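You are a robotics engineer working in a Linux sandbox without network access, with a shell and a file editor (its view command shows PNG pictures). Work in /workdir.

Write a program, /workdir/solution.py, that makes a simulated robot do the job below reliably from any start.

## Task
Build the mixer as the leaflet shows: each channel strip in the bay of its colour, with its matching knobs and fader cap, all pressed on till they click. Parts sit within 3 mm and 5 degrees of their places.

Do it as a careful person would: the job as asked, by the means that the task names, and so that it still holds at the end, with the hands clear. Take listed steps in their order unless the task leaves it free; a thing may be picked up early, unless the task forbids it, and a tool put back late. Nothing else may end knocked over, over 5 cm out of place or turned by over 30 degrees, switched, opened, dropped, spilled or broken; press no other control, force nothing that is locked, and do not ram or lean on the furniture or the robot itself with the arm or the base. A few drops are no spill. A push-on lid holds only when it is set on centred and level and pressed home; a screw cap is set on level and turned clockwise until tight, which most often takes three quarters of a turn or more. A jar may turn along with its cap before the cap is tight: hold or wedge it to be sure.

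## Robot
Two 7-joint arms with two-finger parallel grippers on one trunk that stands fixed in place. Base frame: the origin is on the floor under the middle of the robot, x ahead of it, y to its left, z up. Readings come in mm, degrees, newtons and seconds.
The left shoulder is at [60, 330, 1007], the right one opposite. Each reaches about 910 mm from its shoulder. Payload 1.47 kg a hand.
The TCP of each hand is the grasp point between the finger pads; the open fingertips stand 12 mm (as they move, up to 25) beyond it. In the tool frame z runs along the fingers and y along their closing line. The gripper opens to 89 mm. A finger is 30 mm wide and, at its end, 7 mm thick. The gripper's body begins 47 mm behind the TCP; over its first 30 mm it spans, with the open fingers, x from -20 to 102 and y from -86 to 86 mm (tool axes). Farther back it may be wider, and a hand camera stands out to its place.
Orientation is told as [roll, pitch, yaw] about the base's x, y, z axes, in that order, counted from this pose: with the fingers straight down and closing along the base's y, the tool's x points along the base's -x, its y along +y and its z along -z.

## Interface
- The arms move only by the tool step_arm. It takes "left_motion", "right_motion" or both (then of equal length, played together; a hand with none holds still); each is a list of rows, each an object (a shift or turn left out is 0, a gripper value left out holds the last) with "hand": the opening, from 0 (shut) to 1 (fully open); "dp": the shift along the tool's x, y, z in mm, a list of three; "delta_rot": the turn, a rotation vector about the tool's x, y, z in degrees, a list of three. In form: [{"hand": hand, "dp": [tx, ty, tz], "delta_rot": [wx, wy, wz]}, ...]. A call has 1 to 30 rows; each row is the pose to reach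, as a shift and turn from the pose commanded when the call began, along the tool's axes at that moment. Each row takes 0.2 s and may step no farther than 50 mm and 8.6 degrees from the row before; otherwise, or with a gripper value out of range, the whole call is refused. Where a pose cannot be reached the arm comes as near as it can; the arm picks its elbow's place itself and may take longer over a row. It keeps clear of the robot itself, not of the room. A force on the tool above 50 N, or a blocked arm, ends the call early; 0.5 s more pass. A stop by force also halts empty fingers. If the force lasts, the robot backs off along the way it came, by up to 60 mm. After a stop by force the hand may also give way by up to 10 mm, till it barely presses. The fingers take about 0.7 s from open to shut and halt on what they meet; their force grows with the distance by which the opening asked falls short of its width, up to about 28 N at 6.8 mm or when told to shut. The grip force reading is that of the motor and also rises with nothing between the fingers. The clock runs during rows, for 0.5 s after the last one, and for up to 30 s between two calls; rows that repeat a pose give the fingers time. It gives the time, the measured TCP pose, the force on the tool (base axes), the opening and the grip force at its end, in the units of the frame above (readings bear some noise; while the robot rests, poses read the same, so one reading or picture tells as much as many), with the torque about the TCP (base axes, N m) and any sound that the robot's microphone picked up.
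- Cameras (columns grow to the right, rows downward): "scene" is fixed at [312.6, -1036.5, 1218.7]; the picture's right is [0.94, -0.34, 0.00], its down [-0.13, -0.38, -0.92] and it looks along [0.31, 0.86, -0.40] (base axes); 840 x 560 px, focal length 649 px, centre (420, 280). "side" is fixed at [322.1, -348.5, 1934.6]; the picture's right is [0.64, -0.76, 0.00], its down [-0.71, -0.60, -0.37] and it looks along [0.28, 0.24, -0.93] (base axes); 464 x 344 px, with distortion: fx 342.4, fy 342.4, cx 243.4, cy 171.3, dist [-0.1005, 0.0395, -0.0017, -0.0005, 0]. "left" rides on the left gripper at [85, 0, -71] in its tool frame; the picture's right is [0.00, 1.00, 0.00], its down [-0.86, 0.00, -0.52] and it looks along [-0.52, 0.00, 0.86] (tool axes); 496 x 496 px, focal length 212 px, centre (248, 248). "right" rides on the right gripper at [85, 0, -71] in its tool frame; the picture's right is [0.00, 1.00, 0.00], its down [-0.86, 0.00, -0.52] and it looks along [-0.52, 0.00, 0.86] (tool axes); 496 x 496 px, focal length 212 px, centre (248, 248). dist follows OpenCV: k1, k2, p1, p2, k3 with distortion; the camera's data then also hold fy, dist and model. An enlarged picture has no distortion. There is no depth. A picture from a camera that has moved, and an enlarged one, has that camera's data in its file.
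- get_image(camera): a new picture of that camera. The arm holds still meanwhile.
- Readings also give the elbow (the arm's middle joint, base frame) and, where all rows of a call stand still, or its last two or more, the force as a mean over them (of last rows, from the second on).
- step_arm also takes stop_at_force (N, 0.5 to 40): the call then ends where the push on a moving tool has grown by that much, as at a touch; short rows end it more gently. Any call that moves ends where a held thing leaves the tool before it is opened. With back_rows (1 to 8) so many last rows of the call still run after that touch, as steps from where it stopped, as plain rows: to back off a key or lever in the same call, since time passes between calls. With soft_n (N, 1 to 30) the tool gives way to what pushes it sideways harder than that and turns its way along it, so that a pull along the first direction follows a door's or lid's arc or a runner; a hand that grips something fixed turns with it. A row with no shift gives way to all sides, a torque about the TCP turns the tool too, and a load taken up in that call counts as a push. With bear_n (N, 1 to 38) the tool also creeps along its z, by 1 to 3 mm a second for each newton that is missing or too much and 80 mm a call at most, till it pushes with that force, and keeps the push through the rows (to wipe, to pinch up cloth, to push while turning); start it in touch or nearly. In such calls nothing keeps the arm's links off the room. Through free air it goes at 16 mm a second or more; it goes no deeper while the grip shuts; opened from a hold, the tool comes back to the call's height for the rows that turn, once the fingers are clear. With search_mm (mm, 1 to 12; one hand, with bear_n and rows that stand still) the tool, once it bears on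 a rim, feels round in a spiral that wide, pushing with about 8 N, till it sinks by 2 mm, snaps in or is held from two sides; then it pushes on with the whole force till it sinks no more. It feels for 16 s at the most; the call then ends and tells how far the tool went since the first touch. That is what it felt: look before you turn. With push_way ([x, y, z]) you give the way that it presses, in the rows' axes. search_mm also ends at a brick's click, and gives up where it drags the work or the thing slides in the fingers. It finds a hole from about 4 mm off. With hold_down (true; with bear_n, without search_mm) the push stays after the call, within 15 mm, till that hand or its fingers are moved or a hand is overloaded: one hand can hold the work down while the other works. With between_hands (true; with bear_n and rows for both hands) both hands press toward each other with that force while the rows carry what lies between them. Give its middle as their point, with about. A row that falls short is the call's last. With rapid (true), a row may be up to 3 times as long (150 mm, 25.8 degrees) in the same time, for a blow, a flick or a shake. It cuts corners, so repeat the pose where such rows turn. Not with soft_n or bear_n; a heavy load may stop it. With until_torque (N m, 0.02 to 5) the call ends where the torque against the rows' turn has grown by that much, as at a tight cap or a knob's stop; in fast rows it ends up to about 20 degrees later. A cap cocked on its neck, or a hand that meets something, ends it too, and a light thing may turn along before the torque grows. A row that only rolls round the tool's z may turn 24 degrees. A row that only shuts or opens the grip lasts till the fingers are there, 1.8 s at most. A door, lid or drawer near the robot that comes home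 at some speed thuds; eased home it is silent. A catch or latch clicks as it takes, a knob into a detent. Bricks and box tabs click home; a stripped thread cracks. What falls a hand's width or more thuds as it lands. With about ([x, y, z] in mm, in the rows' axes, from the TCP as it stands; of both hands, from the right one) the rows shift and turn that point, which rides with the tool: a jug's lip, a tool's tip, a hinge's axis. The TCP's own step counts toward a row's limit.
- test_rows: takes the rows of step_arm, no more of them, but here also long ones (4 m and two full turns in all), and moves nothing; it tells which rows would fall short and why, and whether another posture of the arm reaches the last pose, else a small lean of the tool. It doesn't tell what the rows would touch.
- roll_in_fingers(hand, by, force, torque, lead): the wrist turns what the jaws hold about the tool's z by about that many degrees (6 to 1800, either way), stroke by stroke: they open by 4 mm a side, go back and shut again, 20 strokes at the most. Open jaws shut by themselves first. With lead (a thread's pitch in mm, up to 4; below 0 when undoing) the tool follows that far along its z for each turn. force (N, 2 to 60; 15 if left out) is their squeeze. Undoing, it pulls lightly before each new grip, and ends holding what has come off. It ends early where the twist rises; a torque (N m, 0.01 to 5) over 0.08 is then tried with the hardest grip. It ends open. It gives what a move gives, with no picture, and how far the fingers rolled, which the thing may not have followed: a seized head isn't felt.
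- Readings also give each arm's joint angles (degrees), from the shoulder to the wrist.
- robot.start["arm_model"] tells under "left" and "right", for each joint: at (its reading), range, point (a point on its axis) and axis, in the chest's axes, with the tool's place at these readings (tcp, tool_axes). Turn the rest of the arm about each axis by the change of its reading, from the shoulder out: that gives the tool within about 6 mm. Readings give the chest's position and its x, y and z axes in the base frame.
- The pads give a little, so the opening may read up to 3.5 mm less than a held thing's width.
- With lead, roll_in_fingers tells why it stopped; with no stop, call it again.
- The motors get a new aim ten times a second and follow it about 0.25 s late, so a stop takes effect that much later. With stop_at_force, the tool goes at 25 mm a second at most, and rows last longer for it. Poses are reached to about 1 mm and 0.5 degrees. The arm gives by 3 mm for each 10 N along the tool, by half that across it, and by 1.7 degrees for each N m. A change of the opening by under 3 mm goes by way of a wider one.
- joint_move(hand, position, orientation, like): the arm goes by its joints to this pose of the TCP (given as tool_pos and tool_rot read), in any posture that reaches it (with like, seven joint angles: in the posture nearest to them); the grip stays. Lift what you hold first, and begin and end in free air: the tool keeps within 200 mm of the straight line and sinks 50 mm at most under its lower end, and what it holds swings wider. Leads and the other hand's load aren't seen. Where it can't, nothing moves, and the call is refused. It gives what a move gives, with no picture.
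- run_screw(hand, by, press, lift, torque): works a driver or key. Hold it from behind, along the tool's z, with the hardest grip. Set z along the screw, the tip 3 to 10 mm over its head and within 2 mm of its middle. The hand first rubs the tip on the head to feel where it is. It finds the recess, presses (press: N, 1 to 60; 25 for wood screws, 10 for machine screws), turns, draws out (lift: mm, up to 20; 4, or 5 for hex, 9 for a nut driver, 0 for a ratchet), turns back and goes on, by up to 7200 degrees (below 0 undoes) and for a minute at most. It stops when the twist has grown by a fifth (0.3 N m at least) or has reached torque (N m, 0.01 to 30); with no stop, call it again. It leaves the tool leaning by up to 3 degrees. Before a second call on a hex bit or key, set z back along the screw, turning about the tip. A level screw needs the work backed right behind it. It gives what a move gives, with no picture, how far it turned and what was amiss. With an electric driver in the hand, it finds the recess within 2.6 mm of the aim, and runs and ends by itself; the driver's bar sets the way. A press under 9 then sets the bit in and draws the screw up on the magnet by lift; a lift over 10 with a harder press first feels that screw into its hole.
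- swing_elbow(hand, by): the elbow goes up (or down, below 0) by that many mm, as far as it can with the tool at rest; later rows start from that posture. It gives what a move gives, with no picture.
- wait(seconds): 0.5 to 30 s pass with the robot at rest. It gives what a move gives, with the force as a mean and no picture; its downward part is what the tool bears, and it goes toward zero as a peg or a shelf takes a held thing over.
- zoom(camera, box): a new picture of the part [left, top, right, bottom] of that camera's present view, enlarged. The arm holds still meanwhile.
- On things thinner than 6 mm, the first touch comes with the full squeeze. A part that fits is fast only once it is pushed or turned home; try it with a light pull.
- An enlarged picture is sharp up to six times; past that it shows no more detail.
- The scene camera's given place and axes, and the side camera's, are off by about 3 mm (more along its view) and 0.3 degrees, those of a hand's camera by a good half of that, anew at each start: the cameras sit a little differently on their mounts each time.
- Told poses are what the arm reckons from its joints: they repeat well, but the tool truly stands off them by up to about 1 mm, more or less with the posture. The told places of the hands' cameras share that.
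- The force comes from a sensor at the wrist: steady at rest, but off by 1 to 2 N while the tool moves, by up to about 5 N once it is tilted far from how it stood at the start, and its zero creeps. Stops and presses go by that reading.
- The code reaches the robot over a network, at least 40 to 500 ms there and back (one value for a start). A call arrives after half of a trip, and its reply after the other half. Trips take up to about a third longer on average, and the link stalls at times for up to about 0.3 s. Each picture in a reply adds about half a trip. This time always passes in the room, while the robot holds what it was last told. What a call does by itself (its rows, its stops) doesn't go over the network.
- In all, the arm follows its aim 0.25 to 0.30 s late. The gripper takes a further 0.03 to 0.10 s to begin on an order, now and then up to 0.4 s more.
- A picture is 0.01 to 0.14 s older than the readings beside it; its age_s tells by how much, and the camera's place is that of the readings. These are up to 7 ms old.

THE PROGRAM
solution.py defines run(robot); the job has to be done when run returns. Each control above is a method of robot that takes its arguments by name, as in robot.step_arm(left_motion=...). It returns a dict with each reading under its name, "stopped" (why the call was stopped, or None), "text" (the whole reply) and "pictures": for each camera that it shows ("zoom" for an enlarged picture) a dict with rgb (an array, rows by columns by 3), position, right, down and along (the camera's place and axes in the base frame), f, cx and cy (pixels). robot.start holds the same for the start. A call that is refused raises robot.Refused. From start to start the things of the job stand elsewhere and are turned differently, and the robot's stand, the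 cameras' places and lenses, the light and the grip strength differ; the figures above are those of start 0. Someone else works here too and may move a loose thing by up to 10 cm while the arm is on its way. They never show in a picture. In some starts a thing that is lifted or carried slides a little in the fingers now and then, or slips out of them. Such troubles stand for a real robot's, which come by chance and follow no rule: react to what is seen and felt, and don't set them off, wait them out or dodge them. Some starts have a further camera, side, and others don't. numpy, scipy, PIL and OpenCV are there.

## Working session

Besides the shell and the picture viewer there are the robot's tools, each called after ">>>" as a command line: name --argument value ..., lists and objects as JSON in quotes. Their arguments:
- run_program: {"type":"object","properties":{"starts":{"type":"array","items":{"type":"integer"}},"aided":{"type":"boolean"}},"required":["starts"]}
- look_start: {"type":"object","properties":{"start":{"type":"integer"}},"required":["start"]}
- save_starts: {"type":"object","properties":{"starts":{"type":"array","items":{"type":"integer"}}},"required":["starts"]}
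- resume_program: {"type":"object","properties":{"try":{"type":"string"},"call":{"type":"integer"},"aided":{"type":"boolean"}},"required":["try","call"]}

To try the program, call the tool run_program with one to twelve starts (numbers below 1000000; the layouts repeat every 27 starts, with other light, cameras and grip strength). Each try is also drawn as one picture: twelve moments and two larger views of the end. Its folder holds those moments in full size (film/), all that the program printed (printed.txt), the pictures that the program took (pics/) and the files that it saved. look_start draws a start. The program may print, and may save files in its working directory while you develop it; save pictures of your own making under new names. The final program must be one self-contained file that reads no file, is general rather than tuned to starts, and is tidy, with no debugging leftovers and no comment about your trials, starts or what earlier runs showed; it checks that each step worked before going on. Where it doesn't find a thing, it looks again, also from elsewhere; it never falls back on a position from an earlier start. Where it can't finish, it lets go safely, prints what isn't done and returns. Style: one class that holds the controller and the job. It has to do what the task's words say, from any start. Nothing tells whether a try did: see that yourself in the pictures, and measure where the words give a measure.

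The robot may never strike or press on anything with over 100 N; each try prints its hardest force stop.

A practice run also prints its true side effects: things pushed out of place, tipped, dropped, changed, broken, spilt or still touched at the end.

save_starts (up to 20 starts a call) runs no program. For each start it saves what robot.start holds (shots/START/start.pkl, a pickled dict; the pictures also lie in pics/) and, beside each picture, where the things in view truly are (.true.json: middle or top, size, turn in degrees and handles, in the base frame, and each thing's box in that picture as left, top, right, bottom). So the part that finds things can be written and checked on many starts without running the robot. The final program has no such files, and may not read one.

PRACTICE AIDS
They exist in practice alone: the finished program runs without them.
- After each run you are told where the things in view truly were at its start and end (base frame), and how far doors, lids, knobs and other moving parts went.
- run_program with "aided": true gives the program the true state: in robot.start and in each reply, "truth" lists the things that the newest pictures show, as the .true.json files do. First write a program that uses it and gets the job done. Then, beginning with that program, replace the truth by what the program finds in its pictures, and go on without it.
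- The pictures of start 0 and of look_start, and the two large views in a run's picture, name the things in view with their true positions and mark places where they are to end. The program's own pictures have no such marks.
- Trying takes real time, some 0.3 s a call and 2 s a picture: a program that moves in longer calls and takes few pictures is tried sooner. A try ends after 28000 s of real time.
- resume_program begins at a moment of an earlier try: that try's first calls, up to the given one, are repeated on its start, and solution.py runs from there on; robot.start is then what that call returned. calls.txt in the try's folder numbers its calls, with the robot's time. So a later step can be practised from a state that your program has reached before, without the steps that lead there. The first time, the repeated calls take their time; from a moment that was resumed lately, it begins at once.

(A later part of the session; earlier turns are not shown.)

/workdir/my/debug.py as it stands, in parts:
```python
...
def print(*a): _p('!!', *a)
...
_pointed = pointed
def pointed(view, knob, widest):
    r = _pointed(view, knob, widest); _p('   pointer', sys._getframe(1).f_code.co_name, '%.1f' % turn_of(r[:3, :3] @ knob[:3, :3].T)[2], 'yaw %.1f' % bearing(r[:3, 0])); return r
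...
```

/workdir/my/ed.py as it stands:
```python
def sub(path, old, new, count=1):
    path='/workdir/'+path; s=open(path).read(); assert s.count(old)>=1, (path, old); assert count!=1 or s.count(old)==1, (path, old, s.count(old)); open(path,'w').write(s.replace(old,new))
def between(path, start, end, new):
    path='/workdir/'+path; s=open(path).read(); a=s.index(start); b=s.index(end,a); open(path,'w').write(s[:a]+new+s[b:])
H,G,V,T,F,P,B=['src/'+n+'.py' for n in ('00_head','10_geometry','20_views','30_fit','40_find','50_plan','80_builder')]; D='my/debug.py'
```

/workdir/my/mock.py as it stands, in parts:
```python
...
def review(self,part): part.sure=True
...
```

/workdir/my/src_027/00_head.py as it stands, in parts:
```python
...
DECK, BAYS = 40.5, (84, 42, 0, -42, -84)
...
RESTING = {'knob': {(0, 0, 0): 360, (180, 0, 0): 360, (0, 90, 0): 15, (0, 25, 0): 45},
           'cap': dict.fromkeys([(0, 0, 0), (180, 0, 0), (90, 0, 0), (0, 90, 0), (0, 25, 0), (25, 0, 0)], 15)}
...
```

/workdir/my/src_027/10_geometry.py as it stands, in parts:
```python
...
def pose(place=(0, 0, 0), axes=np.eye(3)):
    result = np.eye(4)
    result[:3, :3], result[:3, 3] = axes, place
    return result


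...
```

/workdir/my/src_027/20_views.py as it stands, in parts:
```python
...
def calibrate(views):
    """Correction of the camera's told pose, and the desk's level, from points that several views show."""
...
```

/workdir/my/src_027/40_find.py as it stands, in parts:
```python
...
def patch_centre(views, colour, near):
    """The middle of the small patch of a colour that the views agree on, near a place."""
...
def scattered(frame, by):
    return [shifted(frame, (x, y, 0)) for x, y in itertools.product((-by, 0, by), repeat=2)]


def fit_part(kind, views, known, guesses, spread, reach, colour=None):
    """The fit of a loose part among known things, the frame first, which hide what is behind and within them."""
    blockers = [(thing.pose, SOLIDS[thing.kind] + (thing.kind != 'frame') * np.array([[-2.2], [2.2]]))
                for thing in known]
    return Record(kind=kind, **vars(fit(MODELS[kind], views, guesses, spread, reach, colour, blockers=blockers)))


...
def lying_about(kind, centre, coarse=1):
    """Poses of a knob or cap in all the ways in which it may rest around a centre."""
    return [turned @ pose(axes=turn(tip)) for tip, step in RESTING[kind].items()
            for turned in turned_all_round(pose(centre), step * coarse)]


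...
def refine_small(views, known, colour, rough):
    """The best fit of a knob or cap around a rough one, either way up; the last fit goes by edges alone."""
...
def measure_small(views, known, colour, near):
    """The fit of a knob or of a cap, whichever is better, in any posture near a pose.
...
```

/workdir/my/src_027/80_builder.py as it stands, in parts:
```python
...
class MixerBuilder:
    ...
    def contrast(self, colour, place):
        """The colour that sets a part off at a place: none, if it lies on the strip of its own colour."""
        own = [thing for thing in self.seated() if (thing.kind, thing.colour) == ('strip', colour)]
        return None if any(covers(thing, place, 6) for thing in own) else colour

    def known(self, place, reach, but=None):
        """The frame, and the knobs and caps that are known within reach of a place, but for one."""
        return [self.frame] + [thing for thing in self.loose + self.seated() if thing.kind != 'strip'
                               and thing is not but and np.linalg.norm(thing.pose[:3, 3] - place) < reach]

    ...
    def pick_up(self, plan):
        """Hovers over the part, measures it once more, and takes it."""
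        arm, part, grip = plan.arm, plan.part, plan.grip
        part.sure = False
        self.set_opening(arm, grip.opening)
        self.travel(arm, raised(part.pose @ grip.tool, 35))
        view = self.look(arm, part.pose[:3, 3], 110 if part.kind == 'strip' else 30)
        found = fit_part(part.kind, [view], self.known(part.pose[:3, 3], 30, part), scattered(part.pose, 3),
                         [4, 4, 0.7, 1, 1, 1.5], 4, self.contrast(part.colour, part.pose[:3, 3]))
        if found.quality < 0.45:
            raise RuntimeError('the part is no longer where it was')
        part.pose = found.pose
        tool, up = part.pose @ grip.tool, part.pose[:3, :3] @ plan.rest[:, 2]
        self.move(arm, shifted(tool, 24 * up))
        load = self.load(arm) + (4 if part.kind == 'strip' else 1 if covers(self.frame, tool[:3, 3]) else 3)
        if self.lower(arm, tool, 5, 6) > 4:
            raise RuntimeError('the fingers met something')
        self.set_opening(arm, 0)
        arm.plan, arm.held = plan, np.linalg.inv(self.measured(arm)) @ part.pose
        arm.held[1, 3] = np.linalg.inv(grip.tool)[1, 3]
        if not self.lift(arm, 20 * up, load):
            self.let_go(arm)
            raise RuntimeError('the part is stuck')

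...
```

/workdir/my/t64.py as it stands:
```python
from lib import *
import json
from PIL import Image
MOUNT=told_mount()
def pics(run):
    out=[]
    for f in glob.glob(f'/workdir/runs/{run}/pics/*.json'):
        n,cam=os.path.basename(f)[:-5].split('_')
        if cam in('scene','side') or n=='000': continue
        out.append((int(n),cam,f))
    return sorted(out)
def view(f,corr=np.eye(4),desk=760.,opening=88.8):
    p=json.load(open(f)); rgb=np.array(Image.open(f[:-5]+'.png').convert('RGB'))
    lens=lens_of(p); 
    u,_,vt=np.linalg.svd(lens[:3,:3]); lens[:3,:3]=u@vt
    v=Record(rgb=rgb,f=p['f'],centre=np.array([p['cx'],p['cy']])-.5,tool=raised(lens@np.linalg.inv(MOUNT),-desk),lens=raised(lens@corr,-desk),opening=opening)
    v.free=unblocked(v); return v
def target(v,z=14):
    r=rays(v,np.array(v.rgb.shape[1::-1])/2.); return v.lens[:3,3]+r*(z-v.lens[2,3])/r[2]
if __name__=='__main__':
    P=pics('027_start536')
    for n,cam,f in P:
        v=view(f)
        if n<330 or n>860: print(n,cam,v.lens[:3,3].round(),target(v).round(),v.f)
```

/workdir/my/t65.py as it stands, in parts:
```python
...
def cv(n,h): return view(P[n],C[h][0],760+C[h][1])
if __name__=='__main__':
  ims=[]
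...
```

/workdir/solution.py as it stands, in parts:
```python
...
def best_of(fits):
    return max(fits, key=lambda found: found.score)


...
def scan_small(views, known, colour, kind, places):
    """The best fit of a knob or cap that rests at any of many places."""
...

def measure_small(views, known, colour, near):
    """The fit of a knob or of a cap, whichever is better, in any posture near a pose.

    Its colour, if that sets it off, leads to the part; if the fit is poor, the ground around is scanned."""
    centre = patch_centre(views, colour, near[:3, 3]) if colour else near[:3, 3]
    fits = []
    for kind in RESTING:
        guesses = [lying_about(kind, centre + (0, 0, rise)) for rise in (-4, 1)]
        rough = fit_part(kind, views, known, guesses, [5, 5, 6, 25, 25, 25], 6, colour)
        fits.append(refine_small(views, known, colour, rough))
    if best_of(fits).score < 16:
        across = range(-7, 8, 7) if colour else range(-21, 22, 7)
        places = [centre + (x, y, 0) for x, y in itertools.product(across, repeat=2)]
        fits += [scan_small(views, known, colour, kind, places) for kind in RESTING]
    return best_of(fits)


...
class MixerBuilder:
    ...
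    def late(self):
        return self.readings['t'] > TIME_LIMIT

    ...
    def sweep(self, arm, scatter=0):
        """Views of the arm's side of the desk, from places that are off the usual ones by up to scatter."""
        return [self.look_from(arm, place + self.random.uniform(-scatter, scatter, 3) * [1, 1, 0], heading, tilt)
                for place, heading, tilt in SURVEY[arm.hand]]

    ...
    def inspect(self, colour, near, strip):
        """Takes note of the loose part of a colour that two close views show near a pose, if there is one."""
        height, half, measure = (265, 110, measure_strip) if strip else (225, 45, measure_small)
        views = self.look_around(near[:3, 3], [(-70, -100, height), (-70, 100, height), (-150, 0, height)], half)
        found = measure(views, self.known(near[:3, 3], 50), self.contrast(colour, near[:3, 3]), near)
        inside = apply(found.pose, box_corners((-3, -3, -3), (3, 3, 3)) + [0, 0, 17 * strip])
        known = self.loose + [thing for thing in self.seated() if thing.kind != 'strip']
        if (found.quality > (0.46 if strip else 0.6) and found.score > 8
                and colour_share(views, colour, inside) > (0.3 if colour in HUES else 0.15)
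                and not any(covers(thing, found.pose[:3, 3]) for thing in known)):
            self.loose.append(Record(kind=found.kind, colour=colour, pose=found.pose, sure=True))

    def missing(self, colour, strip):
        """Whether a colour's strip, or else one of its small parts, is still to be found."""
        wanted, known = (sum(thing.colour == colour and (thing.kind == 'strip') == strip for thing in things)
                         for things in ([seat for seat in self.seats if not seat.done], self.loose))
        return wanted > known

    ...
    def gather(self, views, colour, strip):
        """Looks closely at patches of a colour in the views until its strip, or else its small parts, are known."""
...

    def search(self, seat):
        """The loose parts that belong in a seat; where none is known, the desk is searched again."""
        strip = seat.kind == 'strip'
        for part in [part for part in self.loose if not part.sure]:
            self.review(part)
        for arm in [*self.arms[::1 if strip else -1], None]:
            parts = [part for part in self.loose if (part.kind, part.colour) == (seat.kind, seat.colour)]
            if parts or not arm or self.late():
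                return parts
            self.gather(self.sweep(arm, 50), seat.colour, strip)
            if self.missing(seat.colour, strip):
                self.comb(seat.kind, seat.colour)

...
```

View /workdir/my/o536.png

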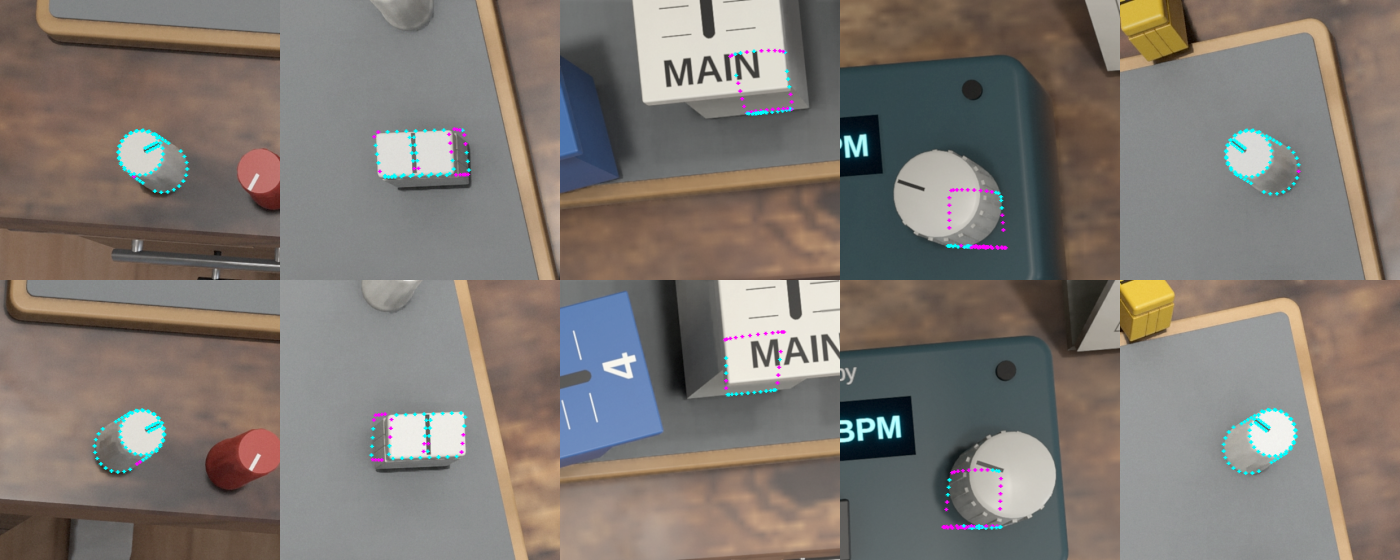

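```bash
cd /workdir/my; cat > t66.py <<'E'
from t65 import *
from multiprocessing import Pool
fr=Record(kind='frame',pose=pose((782,-50,DECK)))
V=[cv(188,'right'),cv(192,'right')]
def one(d):
    near=pose(np.array([682,-470,14.])+d)
    f=measure_small(V,[fr],'white',near); return (d,f.kind,f.pose[:3,3],f.pose[2,:3],round(f.score,1),round(f.quality,2))
if __name__=='__main__':
    near=pose([682,-470,14.]); centre=patch_centre(V,'white',near[:3,3])
    for col in ('white',None):
      for kind in RESTING:
        t=time.time()
        guesses = [lying_about(kind, centre + (0, 0, rise)) for rise in (-4, 1)]
        rough = fit_part(kind, V, [fr], guesses, [5, 5, 6, 25, 25, 25], 6, col)
        f=refine_small(V,[fr],col,rough); print(col,kind,f.pose[:3,3],f.pose[2,:3],round(f.score,1),round(f.quality,2),round(time.time()-t,1))
    with Pool(os.cpu_count()) as p:
        for r in p.map(one,[np.array([x,y,0.]) for x,y in ((0,0),(1,0),(2,1),(3,-1),(-1,.5),(-2,-.7),(.5,.5),(4,0))]): print(*r)
E
nproc; time OMP_NUM_THREADS=1 python t66.py; sed -n 1,30p t12.py
```

```text
2
right [-0.79  0.67 -1.87] [-0.03  0.07 -0.05] 0.6703101046333586
left [-0.45 -0.34 -2.78] [ 0.19  0.01 -0.02] -0.09410523922912262
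white knob [ 684.1  -469.71   11.57] [-0.24  0.93 -0.26] 3.1 0.49 0.6
white cap [ 681.4  -468.88   14.7 ] [-0.02  0.27  0.96] 10.0 0.6 0.7
None knob [ 681.96 -469.41    3.85] [ 0.97 -0.19  0.14] 10.1 0.66 0.6
None cap [ 679.68 -468.74   14.89] [ 0.01 -0.01  1.  ] 19.6 0.76 0.7
[0. 0. 0.] cap [ 681.4  -468.88   14.7 ] [-0.02  0.27  0.96] 10.0 0.6
[1. 0. 0.] cap [ 681.4  -468.88   14.71] [-0.02  0.27  0.96] 10.0 0.6
[2. 1. 0.] cap [ 681.4  -468.88   14.71] [-0.02  0.27  0.96] 10.0 0.6
[ 3. -1.  0.] cap [ 681.4  -468.88   14.71] [-0.02  0.27  0.96] 10.0 0.6
[-1.   0.5  0. ] knob [ 682.05 -471.27    4.7 ] [0.83 0.5  0.24] 10.6 0.71
[-2.  -0.7  0. ] cap [ 679.68 -468.75   14.89] [ 0.01 -0.01  1.  ] 19.6 0.76
[0.5 0.5 0. ] cap [ 681.4  -468.88   14.7 ] [-0.02  0.27  0.96] 10.0 0.6
[4. 0. 0.] cap [ 681.4  -468.88   14.7 ] [-0.02  0.27  0.96] 10.0 0.6
from lib import *
import sys
D=dev(sys.argv[1]); lo,hi=int(sys.argv[2]),int(sys.argv[3]); size=int(sys.argv[4]) if len(sys.argv)>4 else 400
ims=[]
for v in D.views:
    if lo<=v.n<=hi:
        v=vw(D,v.id); im=cv2.resize((255*(v.rgb/255.)**.75).astype(np.uint8),(size,size)); cv2.putText(im,f'{v.n} #{v.id}',(5,18),0,.6,(255,255,0),2); ims.append(im)
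c=min(len(ims),1250//size)
while len(ims)%c: ims.append(0*ims[0])
cv2.imwrite('/workdir/my/o.png',np.vstack([np.hstack(ims[i:i+c]) for i in range(0,len(ims),c)])[...,::-1])
real	0m23.666s
user	0m41.098s
sys	0m1.335s
```

```bash
cd /workdir/my; python - <<'E'
from ed import *
between(F,"def measure_small(","def pointed(",'''def measure_small(kinds, views, known, colour, near):
    """The best fit of a knob or cap of the given kinds, in any posture near a pose.

    Its colour, if that sets it off, leads to it; if the fit is poor, edges alone do, and the ground is scanned."""
    def fitted(kind, lead):
        guesses = [lying_about(kind, centre + (0, 0, rise)) for rise in (-4, 1)]
        return refine_small(views, known, lead, fit_part(kind, views, known, guesses, [5, 5, 6, 25, 25, 25], 6, lead))

    centre = patch_centre(views, colour, near[:3, 3]) if colour else near[:3, 3]
    fits = [fitted(kind, colour) for kind in kinds]
    if best_of(fits).score < 16:
        across = range(-7, 8, 7) if colour else range(-21, 22, 7)
        places = [centre + (x, y, 0) for x, y in itertools.product(across, repeat=2)]
        fits += [fitted(kind, None) for kind in kinds if colour]
        fits += [scan_small(views, known, colour, kind, places) for kind in kinds]
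    return best_of(fits)


''')
sub(B,'''        height, half, measure = (265, 110, measure_strip) if strip else (225, 45, measure_small)
''','''        wanted = [seat.kind for seat in self.seats if seat.colour == colour and not seat.done]
        small = functools.partial(measure_small, [kind for kind in RESTING if kind in wanted] or RESTING)
        height, half, measure = (265, 110, measure_strip) if strip else (225, 45, small)
''')
between(B,"    def search(self, seat):","            self.gather(self.sweep(arm, 50), seat.colour",'''    def suited(self, seat):
        return [part for part in self.loose if (part.kind, part.colour) == (seat.kind, seat.colour)]

    def search(self, seat):
        """The loose parts that belong in a seat; where none is known, the desk is searched again.

        If enough parts of the seat's colour are known and none suits it, one was taken for the wrong kind."""
        strip = seat.kind == 'strip'
        mistaken = not (self.suited(seat) or self.missing(seat.colour, strip))
        for part in [part for part in self.loose if not part.sure or (mistaken and part.colour == seat.colour)]:
            self.review(part)
        for arm in [*self.arms[::1 if strip else -1], None]:
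            if self.suited(seat) or not arm or self.late():
                return self.suited(seat)
''')
E
cd ..; sh my/build.sh; python my/lint.py; sed -n '/def suited/,/def take_stock/p' solution.py; grep -n "measure_small\|def inspect\|def search" my/debug.py my/mock.py
cd my; sed -i "s/measure_small(V/measure_small(RESTING,V/" t65.py t66.py; OMP_NUM_THREADS=1 python t66.py | tail -8
cat > t67.py <<'E'
from t64 import *
for run in sys.argv[1:]:
    print(run)
    for n,cam,f in pics(run):
        v=view(f)
        if n>200 and cam=='zoom' and v.f>900: print(n,v.lens[:3,3].round(),target(v).round(),end=' | ')
    print()
E
python t67.py 027_start533 027_start526
```

```text
1738 solution.py
unused globals {'run'}
undefined attrs set()
unused {'run', '__init__'}
    def suited(self, seat):
        return [part for part in self.loose if (part.kind, part.colour) == (seat.kind, seat.colour)]

    def search(self, seat):
        """The loose parts that belong in a seat; where none is known, the desk is searched again.

        If enough parts of the seat's colour are known and none suits it, one was taken for the wrong kind."""
        strip = seat.kind == 'strip'
        mistaken = not (self.suited(seat) or self.missing(seat.colour, strip))
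        for part in [part for part in self.loose if not part.sure or (mistaken and part.colour == seat.colour)]:
            self.review(part)
        for arm in [*self.arms[::1 if strip else -1], None]:
            if self.suited(seat) or not arm or self.late():
                return self.suited(seat)
            self.gather(self.sweep(arm, 50), seat.colour, strip)
            if self.missing(seat.colour, strip):
                self.comb(seat.kind, seat.colour)

    def take_stock(self):
my/debug.py:33:    if who == 'fit_part': who = 'pick_up' if sys._getframe(2).f_code.co_name == 'pick_up' else 'measure_small'
my/debug.py:34:    if who not in ('measure_small', 'measure_strip', 'scan_plate'):
my/debug.py:37:    _LOG.append((_S.n, who, [v.id for v in views], colour, r.pose, r.quality, np.array(guesses)[:200] if who not in ('measure_small', 'measure_strip', 'scan_plate') else None,
my/debug.py:54:measure_small, measure_strip = _keep(measure_small), _keep(measure_strip)
my/debug.py:56:def inspect(self, c, near, strip):
[0. 0. 0.] cap [ 679.68 -468.74   14.89] [ 0.01 -0.01  1.  ] 19.6 0.76
[1. 0. 0.] cap [ 679.68 -468.75   14.89] [-0.01  0.01  1.  ] 19.6 0.76
[2. 1. 0.] cap [ 679.68 -468.74   14.89] [ 0.01 -0.01  1.  ] 19.6 0.76
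[ 3. -1.  0.] cap [ 679.68 -468.74   14.89] [-0.01  0.01  1.  ] 19.6 0.76
[-1.   0.5  0. ] cap [ 679.68 -468.74   14.89] [ 0.01 -0.01  1.  ] 19.6 0.76
[-2.  -0.7  0. ] cap [ 679.68 -468.75   14.89] [ 0.01 -0.01  1.  ] 19.6 0.76
[0.5 0.5 0. ] cap [ 679.68 -468.74   14.89] [ 0.01 -0.01  1.  ] 19.6 0.76
[4. 0. 0.] cap [ 679.68 -468.74   14.89] [-0.01  0.01  1.  ] 19.6 0.76
027_start533
342 [ 576. -388.  172.] [ 543. -389.   14.] | 358 [ 532. -480.  243.] [ 615. -387.   14.] | 361 [ 554. -281.  242.] [ 615. -391.   14.] | 365 [ 613. -382.  187.] [ 613. -386.   14.] | 378 [804. -10. 218.] [802. -10.  14.] | 385 [803.  34. 215.] [804.  34.  14.] | 391 [ 548. -311.  176.] [ 531. -311.   14.] | 401 [820. -46. 216.] [795. -51.  14.] | 409 [820.  -3. 212.] [799.  -8.  14.] | 415 [ 599. -103.  182.] [ 598. -101.   14.] | 428 [804. -88. 221.] [801. -91.  14.] | 435 [802. -46. 217.] [803. -48.  14.] | 441 [ 717. -551.  173.] [ 694. -575.   14.] | 453 [ 838. -133.  212.] [ 786. -133.   14.] | 460 [837. -92. 209.] [795. -92.  14.] | 465 [ 787. -461.  174.] [ 757. -468.   14.] | 481 [ 566. -514.  243.] [ 654. -426.   14.] | 484 [ 599. -317.  243.] [ 653. -429.   14.] | 488 [ 665. -393.  181.] [ 652. -425.   14.] | 493 [ 568. -513.  242.] [ 656. -425.   14.] | 496 [ 601. -317.  243.] [ 655. -428.   14.] | 508 [ 575. -559.  240.] [ 669. -479.   14.] | 511 [ 622. -365.  240.] [ 667. -479.   14.] | 516 [ 675. -442.  180.] [ 663. -475.   14.] | 527 [ 838. -177.  213.] [ 784. -176.   14.] | 534 [ 837. -134.  209.] [ 794. -134.   14.] | 539 [ 868. -485.  177.] [ 853. -483.   14.] | 555 [ 517. -488.  242.] [ 602. -396.   14.] | 558 [ 542. -288.  242.] [ 601. -399.   14.] | 563 [ 600. -402.  187.] [ 600. -401.   14.] | 576 [767.  -5. 219.] [764.  -8.  14.] | 583 [765.  38. 215.] [765.  35.  14.]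 | 588 [ 498. -200.  177.] [ 500. -216.   14.] | 600 [782. -54. 216.] [758. -48.  14.] | 608 [780. -13. 212.] [763.  -8.  14.] | 623 [ 692. -376.  186.] [ 692. -377.   14.] | 636 [ 646. -376.  239.] [ 708. -270.   14.] | 639 [ 628. -177.  239.] [ 707. -271.   14.] | 651 [ 627. -448.  240.] [ 702. -350.   14.] | 654 [ 634. -247.  240.] [ 702. -350.   14.] | 658 [ 713. -314.  181.] [ 700. -346.   14.] | 670 [799. -82. 212.] [749. -95.  14.] | 677 [798. -40. 209.] [757. -52.  14.] | 682 [ 553. -453.  176.] [ 539. -444.   14.] | 696 [ 769. -116.  216.] [ 762. -139.   14.] | 704 [768. -73. 213.] [764. -94.  14.] | 710 [ 749. -344.  178.] [ 751. -344.   14.] | 714 [ 678. -442.  233.] [ 749. -346.   14.] | 717 [ 683. -242.  233.] [ 750. -341.   14.] | 721 [ 748. -343.  178.] [ 751. -343.   14.] | 725 [ 678. -442.  234.] [ 749. -346.   14.] | 728 [ 682. -242.  234.] [ 750. -341.   14.] | 739 [ 688. -426.  233.] [ 757. -328.   14.] | 742 [ 686. -226.  233.] [ 756. -323.   14.] | 746 [ 816. -321.  158.] [ 757. -324.   14.] | 761 [ 569. -451.  244.] [ 645. -353.   14.] | 764 [ 577. -251.  243.] [ 644. -356.   14.] | 770 [ 641. -374.  185.] [ 642. -350.   14.] | 785 [ 547. -450.  242.] [ 623. -352.   14.] | 788 [ 556. -251.  243.] [ 622. -356.   14.] | 792 [ 663. -348.  180.] [ 628. -354.   14.] | 802 [ 800. -185.  212.] [ 749. -171.   14.] | 810 [ 800. -145.  208.] [ 757. -132.   14.] | 815 [ 773. -249.  159.] [ 728. -213.   14.] | 824 [767.  -8. 200.] [669.  -7.  14.] | 844 [ 646. -239.  180.] [ 632. -272.   14.] | 856 [740. -51. 214.] [687. -49.  14.] | 868 [550. -32. 173.] [533. -59.  14.] | 879 [739. -93. 213.] [688. -92.  14.] | 892 [ 566. -102.  173.] [ 550. -130.   14.] | 903 [ 739. -135.  214.] [ 688. -134.   14.] | 923 [ 583. -200.  173.] [ 553. -213.   14.] | 933 [ 740. -177.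  214.] [ 688. -175.   14.] | 
027_start526
204 [ 555. -284.  241.] [ 615. -391.   14.] | 346 [ 533. -448.  180.] [ 532. -451.   14.] | 359 [803. -61. 219.] [799. -63.  14.] | 366 [802. -19. 217.] [799. -21.  14.] | 382 [ 710. -368.  186.] [ 708. -386.   14.] | 394 [ 819. -104.  218.] [ 791. -105.   14.] | 401 [817. -60. 215.] [796. -63.  14.] | 407 [ 596. -512.  188.] [ 598. -514.   14.] | 421 [ 802. -146.  219.] [ 798. -147.   14.] | 428 [ 798. -104.  216.] [ 800. -105.   14.] | 434 [ 645. -301.  174.] [ 634. -268.   14.] | 444 [ 836. -188.  213.] [ 781. -188.   14.] | 451 [ 837. -143.  210.] [ 790. -147.   14.] | 465 [ 614. -392.  188.] [ 613. -389.   14.] | 469 [ 535. -481.  243.] [ 616. -387.   14.] | 472 [ 555. -282.  243.] [ 617. -390.   14.] | 485 [ 489. -536.  241.] [ 582. -453.   14.] | 488 [ 534. -340.  241.] [ 581. -455.   14.] | 492 [ 579. -453.  188.] [ 578. -451.   14.] | 505 [ 802. -228.  219.] [ 800. -231.   14.] | 512 [ 803. -182.  216.] [ 801. -188.   14.] | 518 [ 832. -554.  173.] [ 799. -544.   14.] | 533 [ 589. -591.  243.] [ 687. -513.   14.] | 536 [ 645. -399.  243.] [ 686. -516.   14.] | 540 [ 708. -487.  182.] [ 686. -514.   14.] | 551 [798. -52. 213.] [745. -67.  14.] | 559 [796.  -6. 210.] [755. -24.  14.] | 564 [ 568. -616.  174.] [ 545. -642.   14.] | 576 [ 797. -112.  213.] [ 745. -101.   14.] | 583 [796. -70. 210.] [754. -61.  14.] | 589 [ 566. -152.  178.] [ 558. -137.   14.] | 602 [ 767. -126.  218.] [ 762. -154.   14.] | 609 [768. -81. 214.] [ 763. -109.   14.] | 616 [ 647. -606.  173.] [ 649. -571.   14.] | 633 [ 487. -691.  235.] [ 595. -641.   14.] | 636 [ 586. -518.  236.] [ 598. -638.   14.] | 640 [ 606. -623.  178.] [ 595. -640.   14.] | 656 [ 508. -657.  235.] [ 613. -598.   14.] | 659 [ 594. -477.  235.] [ 614. -595.   14.] | 663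 [ 649. -597.  174.] [ 616. -603.   14.] | 674 [ 798. -197.  213.] [ 744. -185.   14.] | 681 [ 796. -154.  211.] [ 754. -144.   14.] | 687 [ 715. -578.  180.] [ 714. -576.   14.] | 697 [ 764. -233.  218.] [ 761. -231.   14.] | 704 [ 765. -190.  216.] [ 762. -189.   14.] | 710 [ 608. -250.  174.] [ 577. -262.   14.] | 721 [738. -62. 215.] [684. -63.  14.] | 741 [ 630. -350.  183.] [ 609. -321.   14.] | 751 [ 737. -104.  215.] [ 684. -105.   14.] | 772 [ 571. -190.  175.] [ 540. -199.   14.] | 781 [ 738. -146.  216.] [ 684. -147.   14.] | 794 [ 525. -634.  175.] [ 524. -600.   14.] | 804 [ 736. -188.  215.] [ 684. -189.   14.] | 816 [ 520. -374.  178.] [ 551. -399.   14.] | 826 [ 738. -230.  216.] [ 684. -231.   14.] | 
```

```bash
cd /workdir/my; cat > t68.py <<'E'
import sys,cv2,numpy as np
ims=[]
for a in sys.argv[1:]:
    r,n=a.split(':'); import glob
    f=[g for g in glob.glob(f'/workdir/runs/{r[:3]}_start{r[4:]}/pics/{int(n):03d}_*.png')][0]
    im=cv2.resize(cv2.imread(f),(240,240)); cv2.putText(im,a,(4,16),0,.5,(0,255,255),2); ims.append(im)
while len(ims)%6: ims.append(0*ims[0])
cv2.imwrite('o.png',np.vstack([np.hstack(ims[i:i+6]) for i in range(0,len(ims),6)]))
E
python t68.py 027_533:465 027_533:481 027_533:488 027_533:493 027_533:508 027_533:516 027_533:710 027_533:714 027_533:721 027_533:725 027_533:739 027_533:746 027_526:204 027_526:465 027_526:469 027_526:485 027_526:492
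```

```text
(no output)
```

View /workdir/my/o.png

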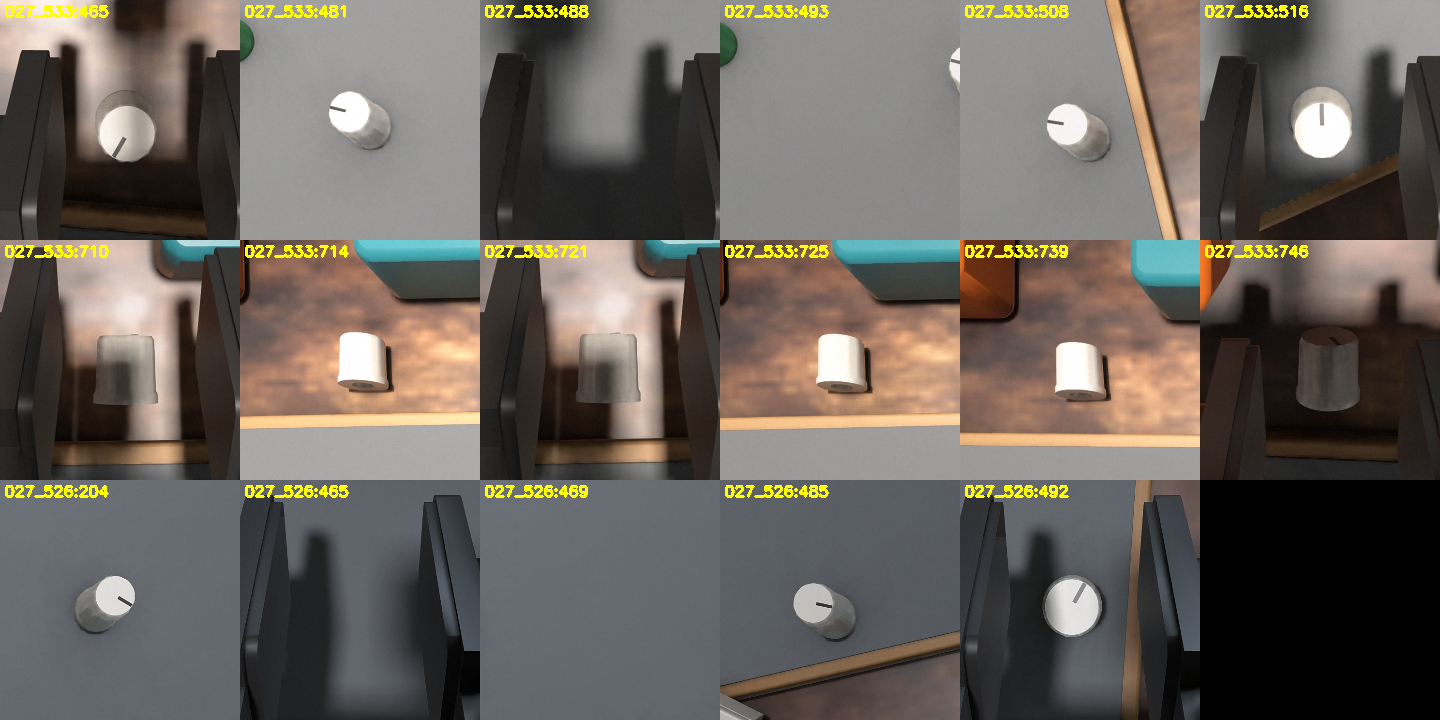

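```bash
cd /workdir/my; cat > t69.py <<'E'
from t64 import *
fr=Record(kind='frame',pose=pose((732,-50,DECK)))
for run,cases in (('027_start533',(((714,717),(710,721)),((739,742),(746,)),((481,484),(488,)),((508,511),(516,)))),('027_start526',(((201,204),(465,)),((485,488),(492,))))):
    PP=pics(run); P={n:f for n,c,f in PP}
    C=calibrate([view(f) for n,c,f in PP if c=='right'][:7])
    for pair,picks in cases:
        if pair[0] not in P: pair=(max(n for n in P if n<pair[1]),pair[1])
        V=[view(P[n],C[0],760+C[1]) for n in pair]
        f=measure_small(RESTING,V,[fr],'white',pose((target(V[0])+target(V[1]))/2-[4,0,0])); print(run,pair,f.kind,f.pose[:3,3],round(f.score,1))
        for n in picks:
            v=view(P[n],C[0],760+C[1],29)
            for lead in ('white',None):
                g=fit_part(f.kind,[v],[fr],scattered(f.pose,3),[4,4,.7,1,1,1.5],4,lead); print('   ',n,lead,round(g.quality,2),round(g.score,1),g.pose[:3,3]-f.pose[:3,3])
E
python t69.py
```

```text
027_start533 (714, 717) knob [ 747.15 -343.44    7.39] 17.3
    710 white 0.35 -1.7 [ 0.2   0.3  -0.07]
    710 None 0.84 15.0 [ 0.21 -0.    0.08]
    721 white 0.35 -1.6 [ 0.33  0.5  -0.08]
    721 None 0.83 14.8 [0.33 0.25 0.08]
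027_start533 (739, 742) knob [ 750.98 -324.57    7.39] 14.9
    746 white 0.59 11.0 [-0.11  0.02  0.17]
    746 None 0.79 22.2 [-0.07  0.02  0.24]
027_start533 (481, 484) knob [ 649.97 -425.72   16.4 ] 27.8
    488 white 0.24 -10.3 [ 2.63 -3.28  0.  ]
    488 None 0.26 -8.8 [ 2.81 -3.37  0.02]
027_start533 (508, 511) knob [ 660.55 -476.64   16.66] 27.0
    516 white 0.77 24.0 [0.22 0.12 0.08]
    516 None 0.86 29.5 [0.2  0.13 0.06]
027_start526 (200, 204) knob [ 612.98 -385.58   16.5 ] 30.5
    465 white 0.17 -12.8 [-0.81  0.79  0.03]
    465 None 0.22 -10.1 [-0.2   1.23 -0.06]
027_start526 (485, 488) knob [ 577.82 -447.81   16.93] 30.6
    492 white 0.79 22.5 [ 0.71  0.01 -0.18]
    492 None 0.88 27.5 [ 0.77  0.06 -0.12]
```

```bash
cd /workdir/my; python - <<'E'
from ed import *
sub(B,'''        found = fit_part(part.kind, [view], self.known(part.pose[:3, 3], 30, part), scattered(part.pose, 3),
                         [4, 4, 0.7, 1, 1, 1.5], 4, self.contrast(part.colour, part.pose[:3, 3]))
        if found.quality < 0.45:
''','''        match = functools.partial(fit_part, part.kind, [view], self.known(part.pose[:3, 3], 30, part),
                                  scattered(part.pose, 3), [4, 4, 0.7, 1, 1, 1.5], 4)
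        found = match(self.contrast(part.colour, part.pose[:3, 3]))
        if found.quality < 0.45 and (found := match(None)).quality < 0.65:
''')
E
python t67.py 027_start530 | tr '|' '\n' | tail -32 | tr '\n' '|'; echo; cd ..; ls runs/027_start530/pics | grep png | sort -n | tail -42 | tr '\n' ' '; echo; awk '$1>=715 && $1<=830' runs/027_start530/calls.txt | awk '{printf "%s:%s:%s ",$1,$2,$4}'
```

```text
 639 [ 892. -502.  180.] [ 920. -490.   14.] | 658 [ 571. -502.  242.] [ 656. -412.   14.] | 661 [ 600. -305.  242.] [ 656. -414.   14.] | 665 [ 669. -378.  180.] [ 653. -408.   14.] | 677 [ 800. -147.  212.] [ 749. -132.   14.] | 685 [ 801. -109.  208.] [757. -91.  14.] | 690 [ 698. -280.  172.] [ 697. -247.   14.] | 702 [ 774. -146.  213.] [ 758. -195.   14.] | 709 [ 775. -108.  209.] [ 759. -143.   14.] | 715 [ 694. -383.  186.] [ 692. -382.   14.] | 728 [ 767. -226.  217.] [ 767. -221.   14.] | 735 [ 768. -187.  214.] [ 768. -179.   14.] | 742 [ 740. -402.  178.] [ 748. -400.   14.] | 754 [703. -36. 218.] [700. -63.  14.] | 793 [ 684. -131.  280.] [707.  12.  14.] | 796 [597.  49. 280.] [723. -20.  14.] | 827 [ 685. -130.  280.] [707.  13.  14.] | 830 [597.  49. 279.] [724. -19.  14.] | 836 [741. -18. 219.] [695. -11.  14.] | 847 [594. -70. 279.] [724.  -5.  14.] | 850 [688. 105. 279.] [706. -36.  14.] | 857 [739. -10. 220.] [697. -13.  14.] | 867 [740. -54. 214.] [687. -52.  14.] | 886 [ 624. -614.  173.] [ 606. -588.   14.] | 895 [741. -97. 214.] [687. -94.  14.] | 916 [ 692. -503.  181.] [ 686. -470.   14.] | 926 [ 740. -139.  214.] [ 687. -136.   14.] | 938 [ 702. -626.  172.] [ 698. -594.   14.] | 949 [ 739. -181.  214.] [ 687. -177.   14.] | 961 [ 584. -239.  172.] [ 552. -230.   14.] | 971 [ 739. -223.  214.] [ 687. -220.   14.] | |
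626_zoom.png 633_zoom.png 639_zoom.png 658_zoom.png 661_zoom.png 665_zoom.png 676_zoom.png 677_zoom.png 685_zoom.png 690_zoom.png 701_zoom.png 702_zoom.png 709_zoom.png 715_zoom.png 727_zoom.png 728_zoom.png 735_zoom.png 742_zoom.png 753_zoom.png 754_zoom.png 793_zoom.png 796_zoom.png 827_zoom.png 830_zoom.png 836_zoom.png 847_zoom.png 850_zoom.png 857_zoom.png 866_zoom.png 867_zoom.png 886_zoom.png 894_zoom.png 895_zoom.png 916_zoom.png 925_zoom.png 926_zoom.png 938_zoom.png 948_zoom.png 949_zoom.png 961_zoom.png 970_zoom.png 971_zoom.png 
715:1256.2:step_arm 716:1257.6:step_arm 717:1259.8:step_arm 718:1263.6:step_arm 719:1265.4:step_arm 720:1266.7:step_arm 721:1268.3:step_arm 722:1273.2:step_arm 723:1275.0:step_arm 724:1276.4:step_arm 725:1280.5:step_arm 726:1284.6:step_arm 727:1286.4:step_arm 728:1288.2:step_arm 729:1290.7:joint_move 730:1292.0:step_arm 731:1292.3:zoom 732:1294.3:joint_move 733:1295.8:step_arm 734:1296.1:zoom 735:1299.3:joint_move 736:1300.7:step_arm 737:1302.0:step_arm 738:1304.3:step_arm 739:1308.6:step_arm 740:1310.6:step_arm 741:1312.0:step_arm 742:1314.8:step_arm 743:1318.5:step_arm 744:1320.3:step_arm 745:1321.6:step_arm 746:1324.3:step_arm 747:1329.0:step_arm 748:1331.0:step_arm 749:1332.4:step_arm 750:1334.6:step_arm 751:1338.7:step_arm 752:1340.4:step_arm 753:1341.8:step_arm 754:1343.3:step_arm 755:1348.5:step_arm 756:1350.3:step_arm 757:1351.6:step_arm 758:1355.6:step_arm 759:1359.7:step_arm 760:1361.5:step_arm 761:1363.3:step_arm 762:1365.5:joint_move 763:1366.8:step_arm 764:1367.1:zoom 765:1369.1:joint_move 766:1370.5:step_arm 767:1370.7:zoom 768:1373.6:step_arm 769:1376.4:joint_move 770:1378.6:step_arm 771:1381.2:joint_move 772:1382.6:step_arm 773:1382.8:zoom 774:1384.4:step_arm 775:1386.5:step_arm 776:1387.9:step_arm 777:1389.3:step_arm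 778:1390.7:step_arm 779:1392.1:step_arm 780:1393.8:step_arm 781:1395.7:step_arm 782:1397.3:joint_move 783:1398.7:step_arm 784:1399.0:zoom 785:1400.9:joint_move 786:1402.3:step_arm 787:1402.5:zoom 788:1405.7:step_arm 789:1408.3:joint_move 790:1410.5:step_arm 791:1412.9:joint_move 792:1414.3:step_arm 793:1414.6:zoom 794:1416.1:step_arm 795:1418.3:step_arm 796:1419.9:step_arm 797:1421.3:step_arm 798:1423.1:step_arm 799:1424.5:step_arm 800:1426.4:joint_move 801:1428.6:step_arm 802:1428.8:zoom 803:1429.2:zoom 804:1431.2:step_arm 805:1432.8:step_arm 806:1434.2:step_arm 807:1437.2:step_arm 808:1439.8:step_arm 809:1441.5:step_arm 810:1443.3:step_arm 811:1444.7:step_arm 812:1446.4:step_arm 813:1450.8:step_arm 814:1452.5:step_arm 815:1453.9:step_arm 816:1456.7:step_arm 817:1460.3:step_arm 818:1462.0:step_arm 819:1463.7:step_arm 820:1465.7:joint_move 821:1468.3:step_arm 822:1468.5:zoom 823:1470.1:step_arm 824:1472.3:step_arm 825:1473.7:step_arm 826:1475.7:step_arm 827:1477.5:step_arm 828:1479.4:joint_move 829:1480.8:step_arm 830:1481.0:zoom 
```

```bash
cd /workdir/my; python t68.py 027_530:742 027_530:753 027_530:754 027_530:793 027_530:796 027_530:827 027_530:830 027_530:836 027_530:847 027_530:857 027_530:866 027_530:867; python - <<'E'
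import cv2,numpy as np,glob
ims=[]
for r in sorted(glob.glob('/workdir/runs/027_start*')):
    f=sorted(glob.glob(r+'/film/*.png'))[-1]; im=cv2.imread(r+'/film.png'); ims.append(im)
print(im.shape, cv2.imread(f).shape)
big=[]
for r,im in zip(sorted(glob.glob('/workdir/runs/027_start*')),ims):
    c=cv2.resize(im[600:1000,640:1280],(420,262)); cv2.putText(c,r[-3:],(4,20),0,.7,(0,255,255),2); big.append(c)
cv2.imwrite('o2.png',np.vstack([np.hstack(big[i:i+3]) for i in range(0,12,3)]))
E
```

```text
(1000, 1280, 3) (400, 640, 3)
```

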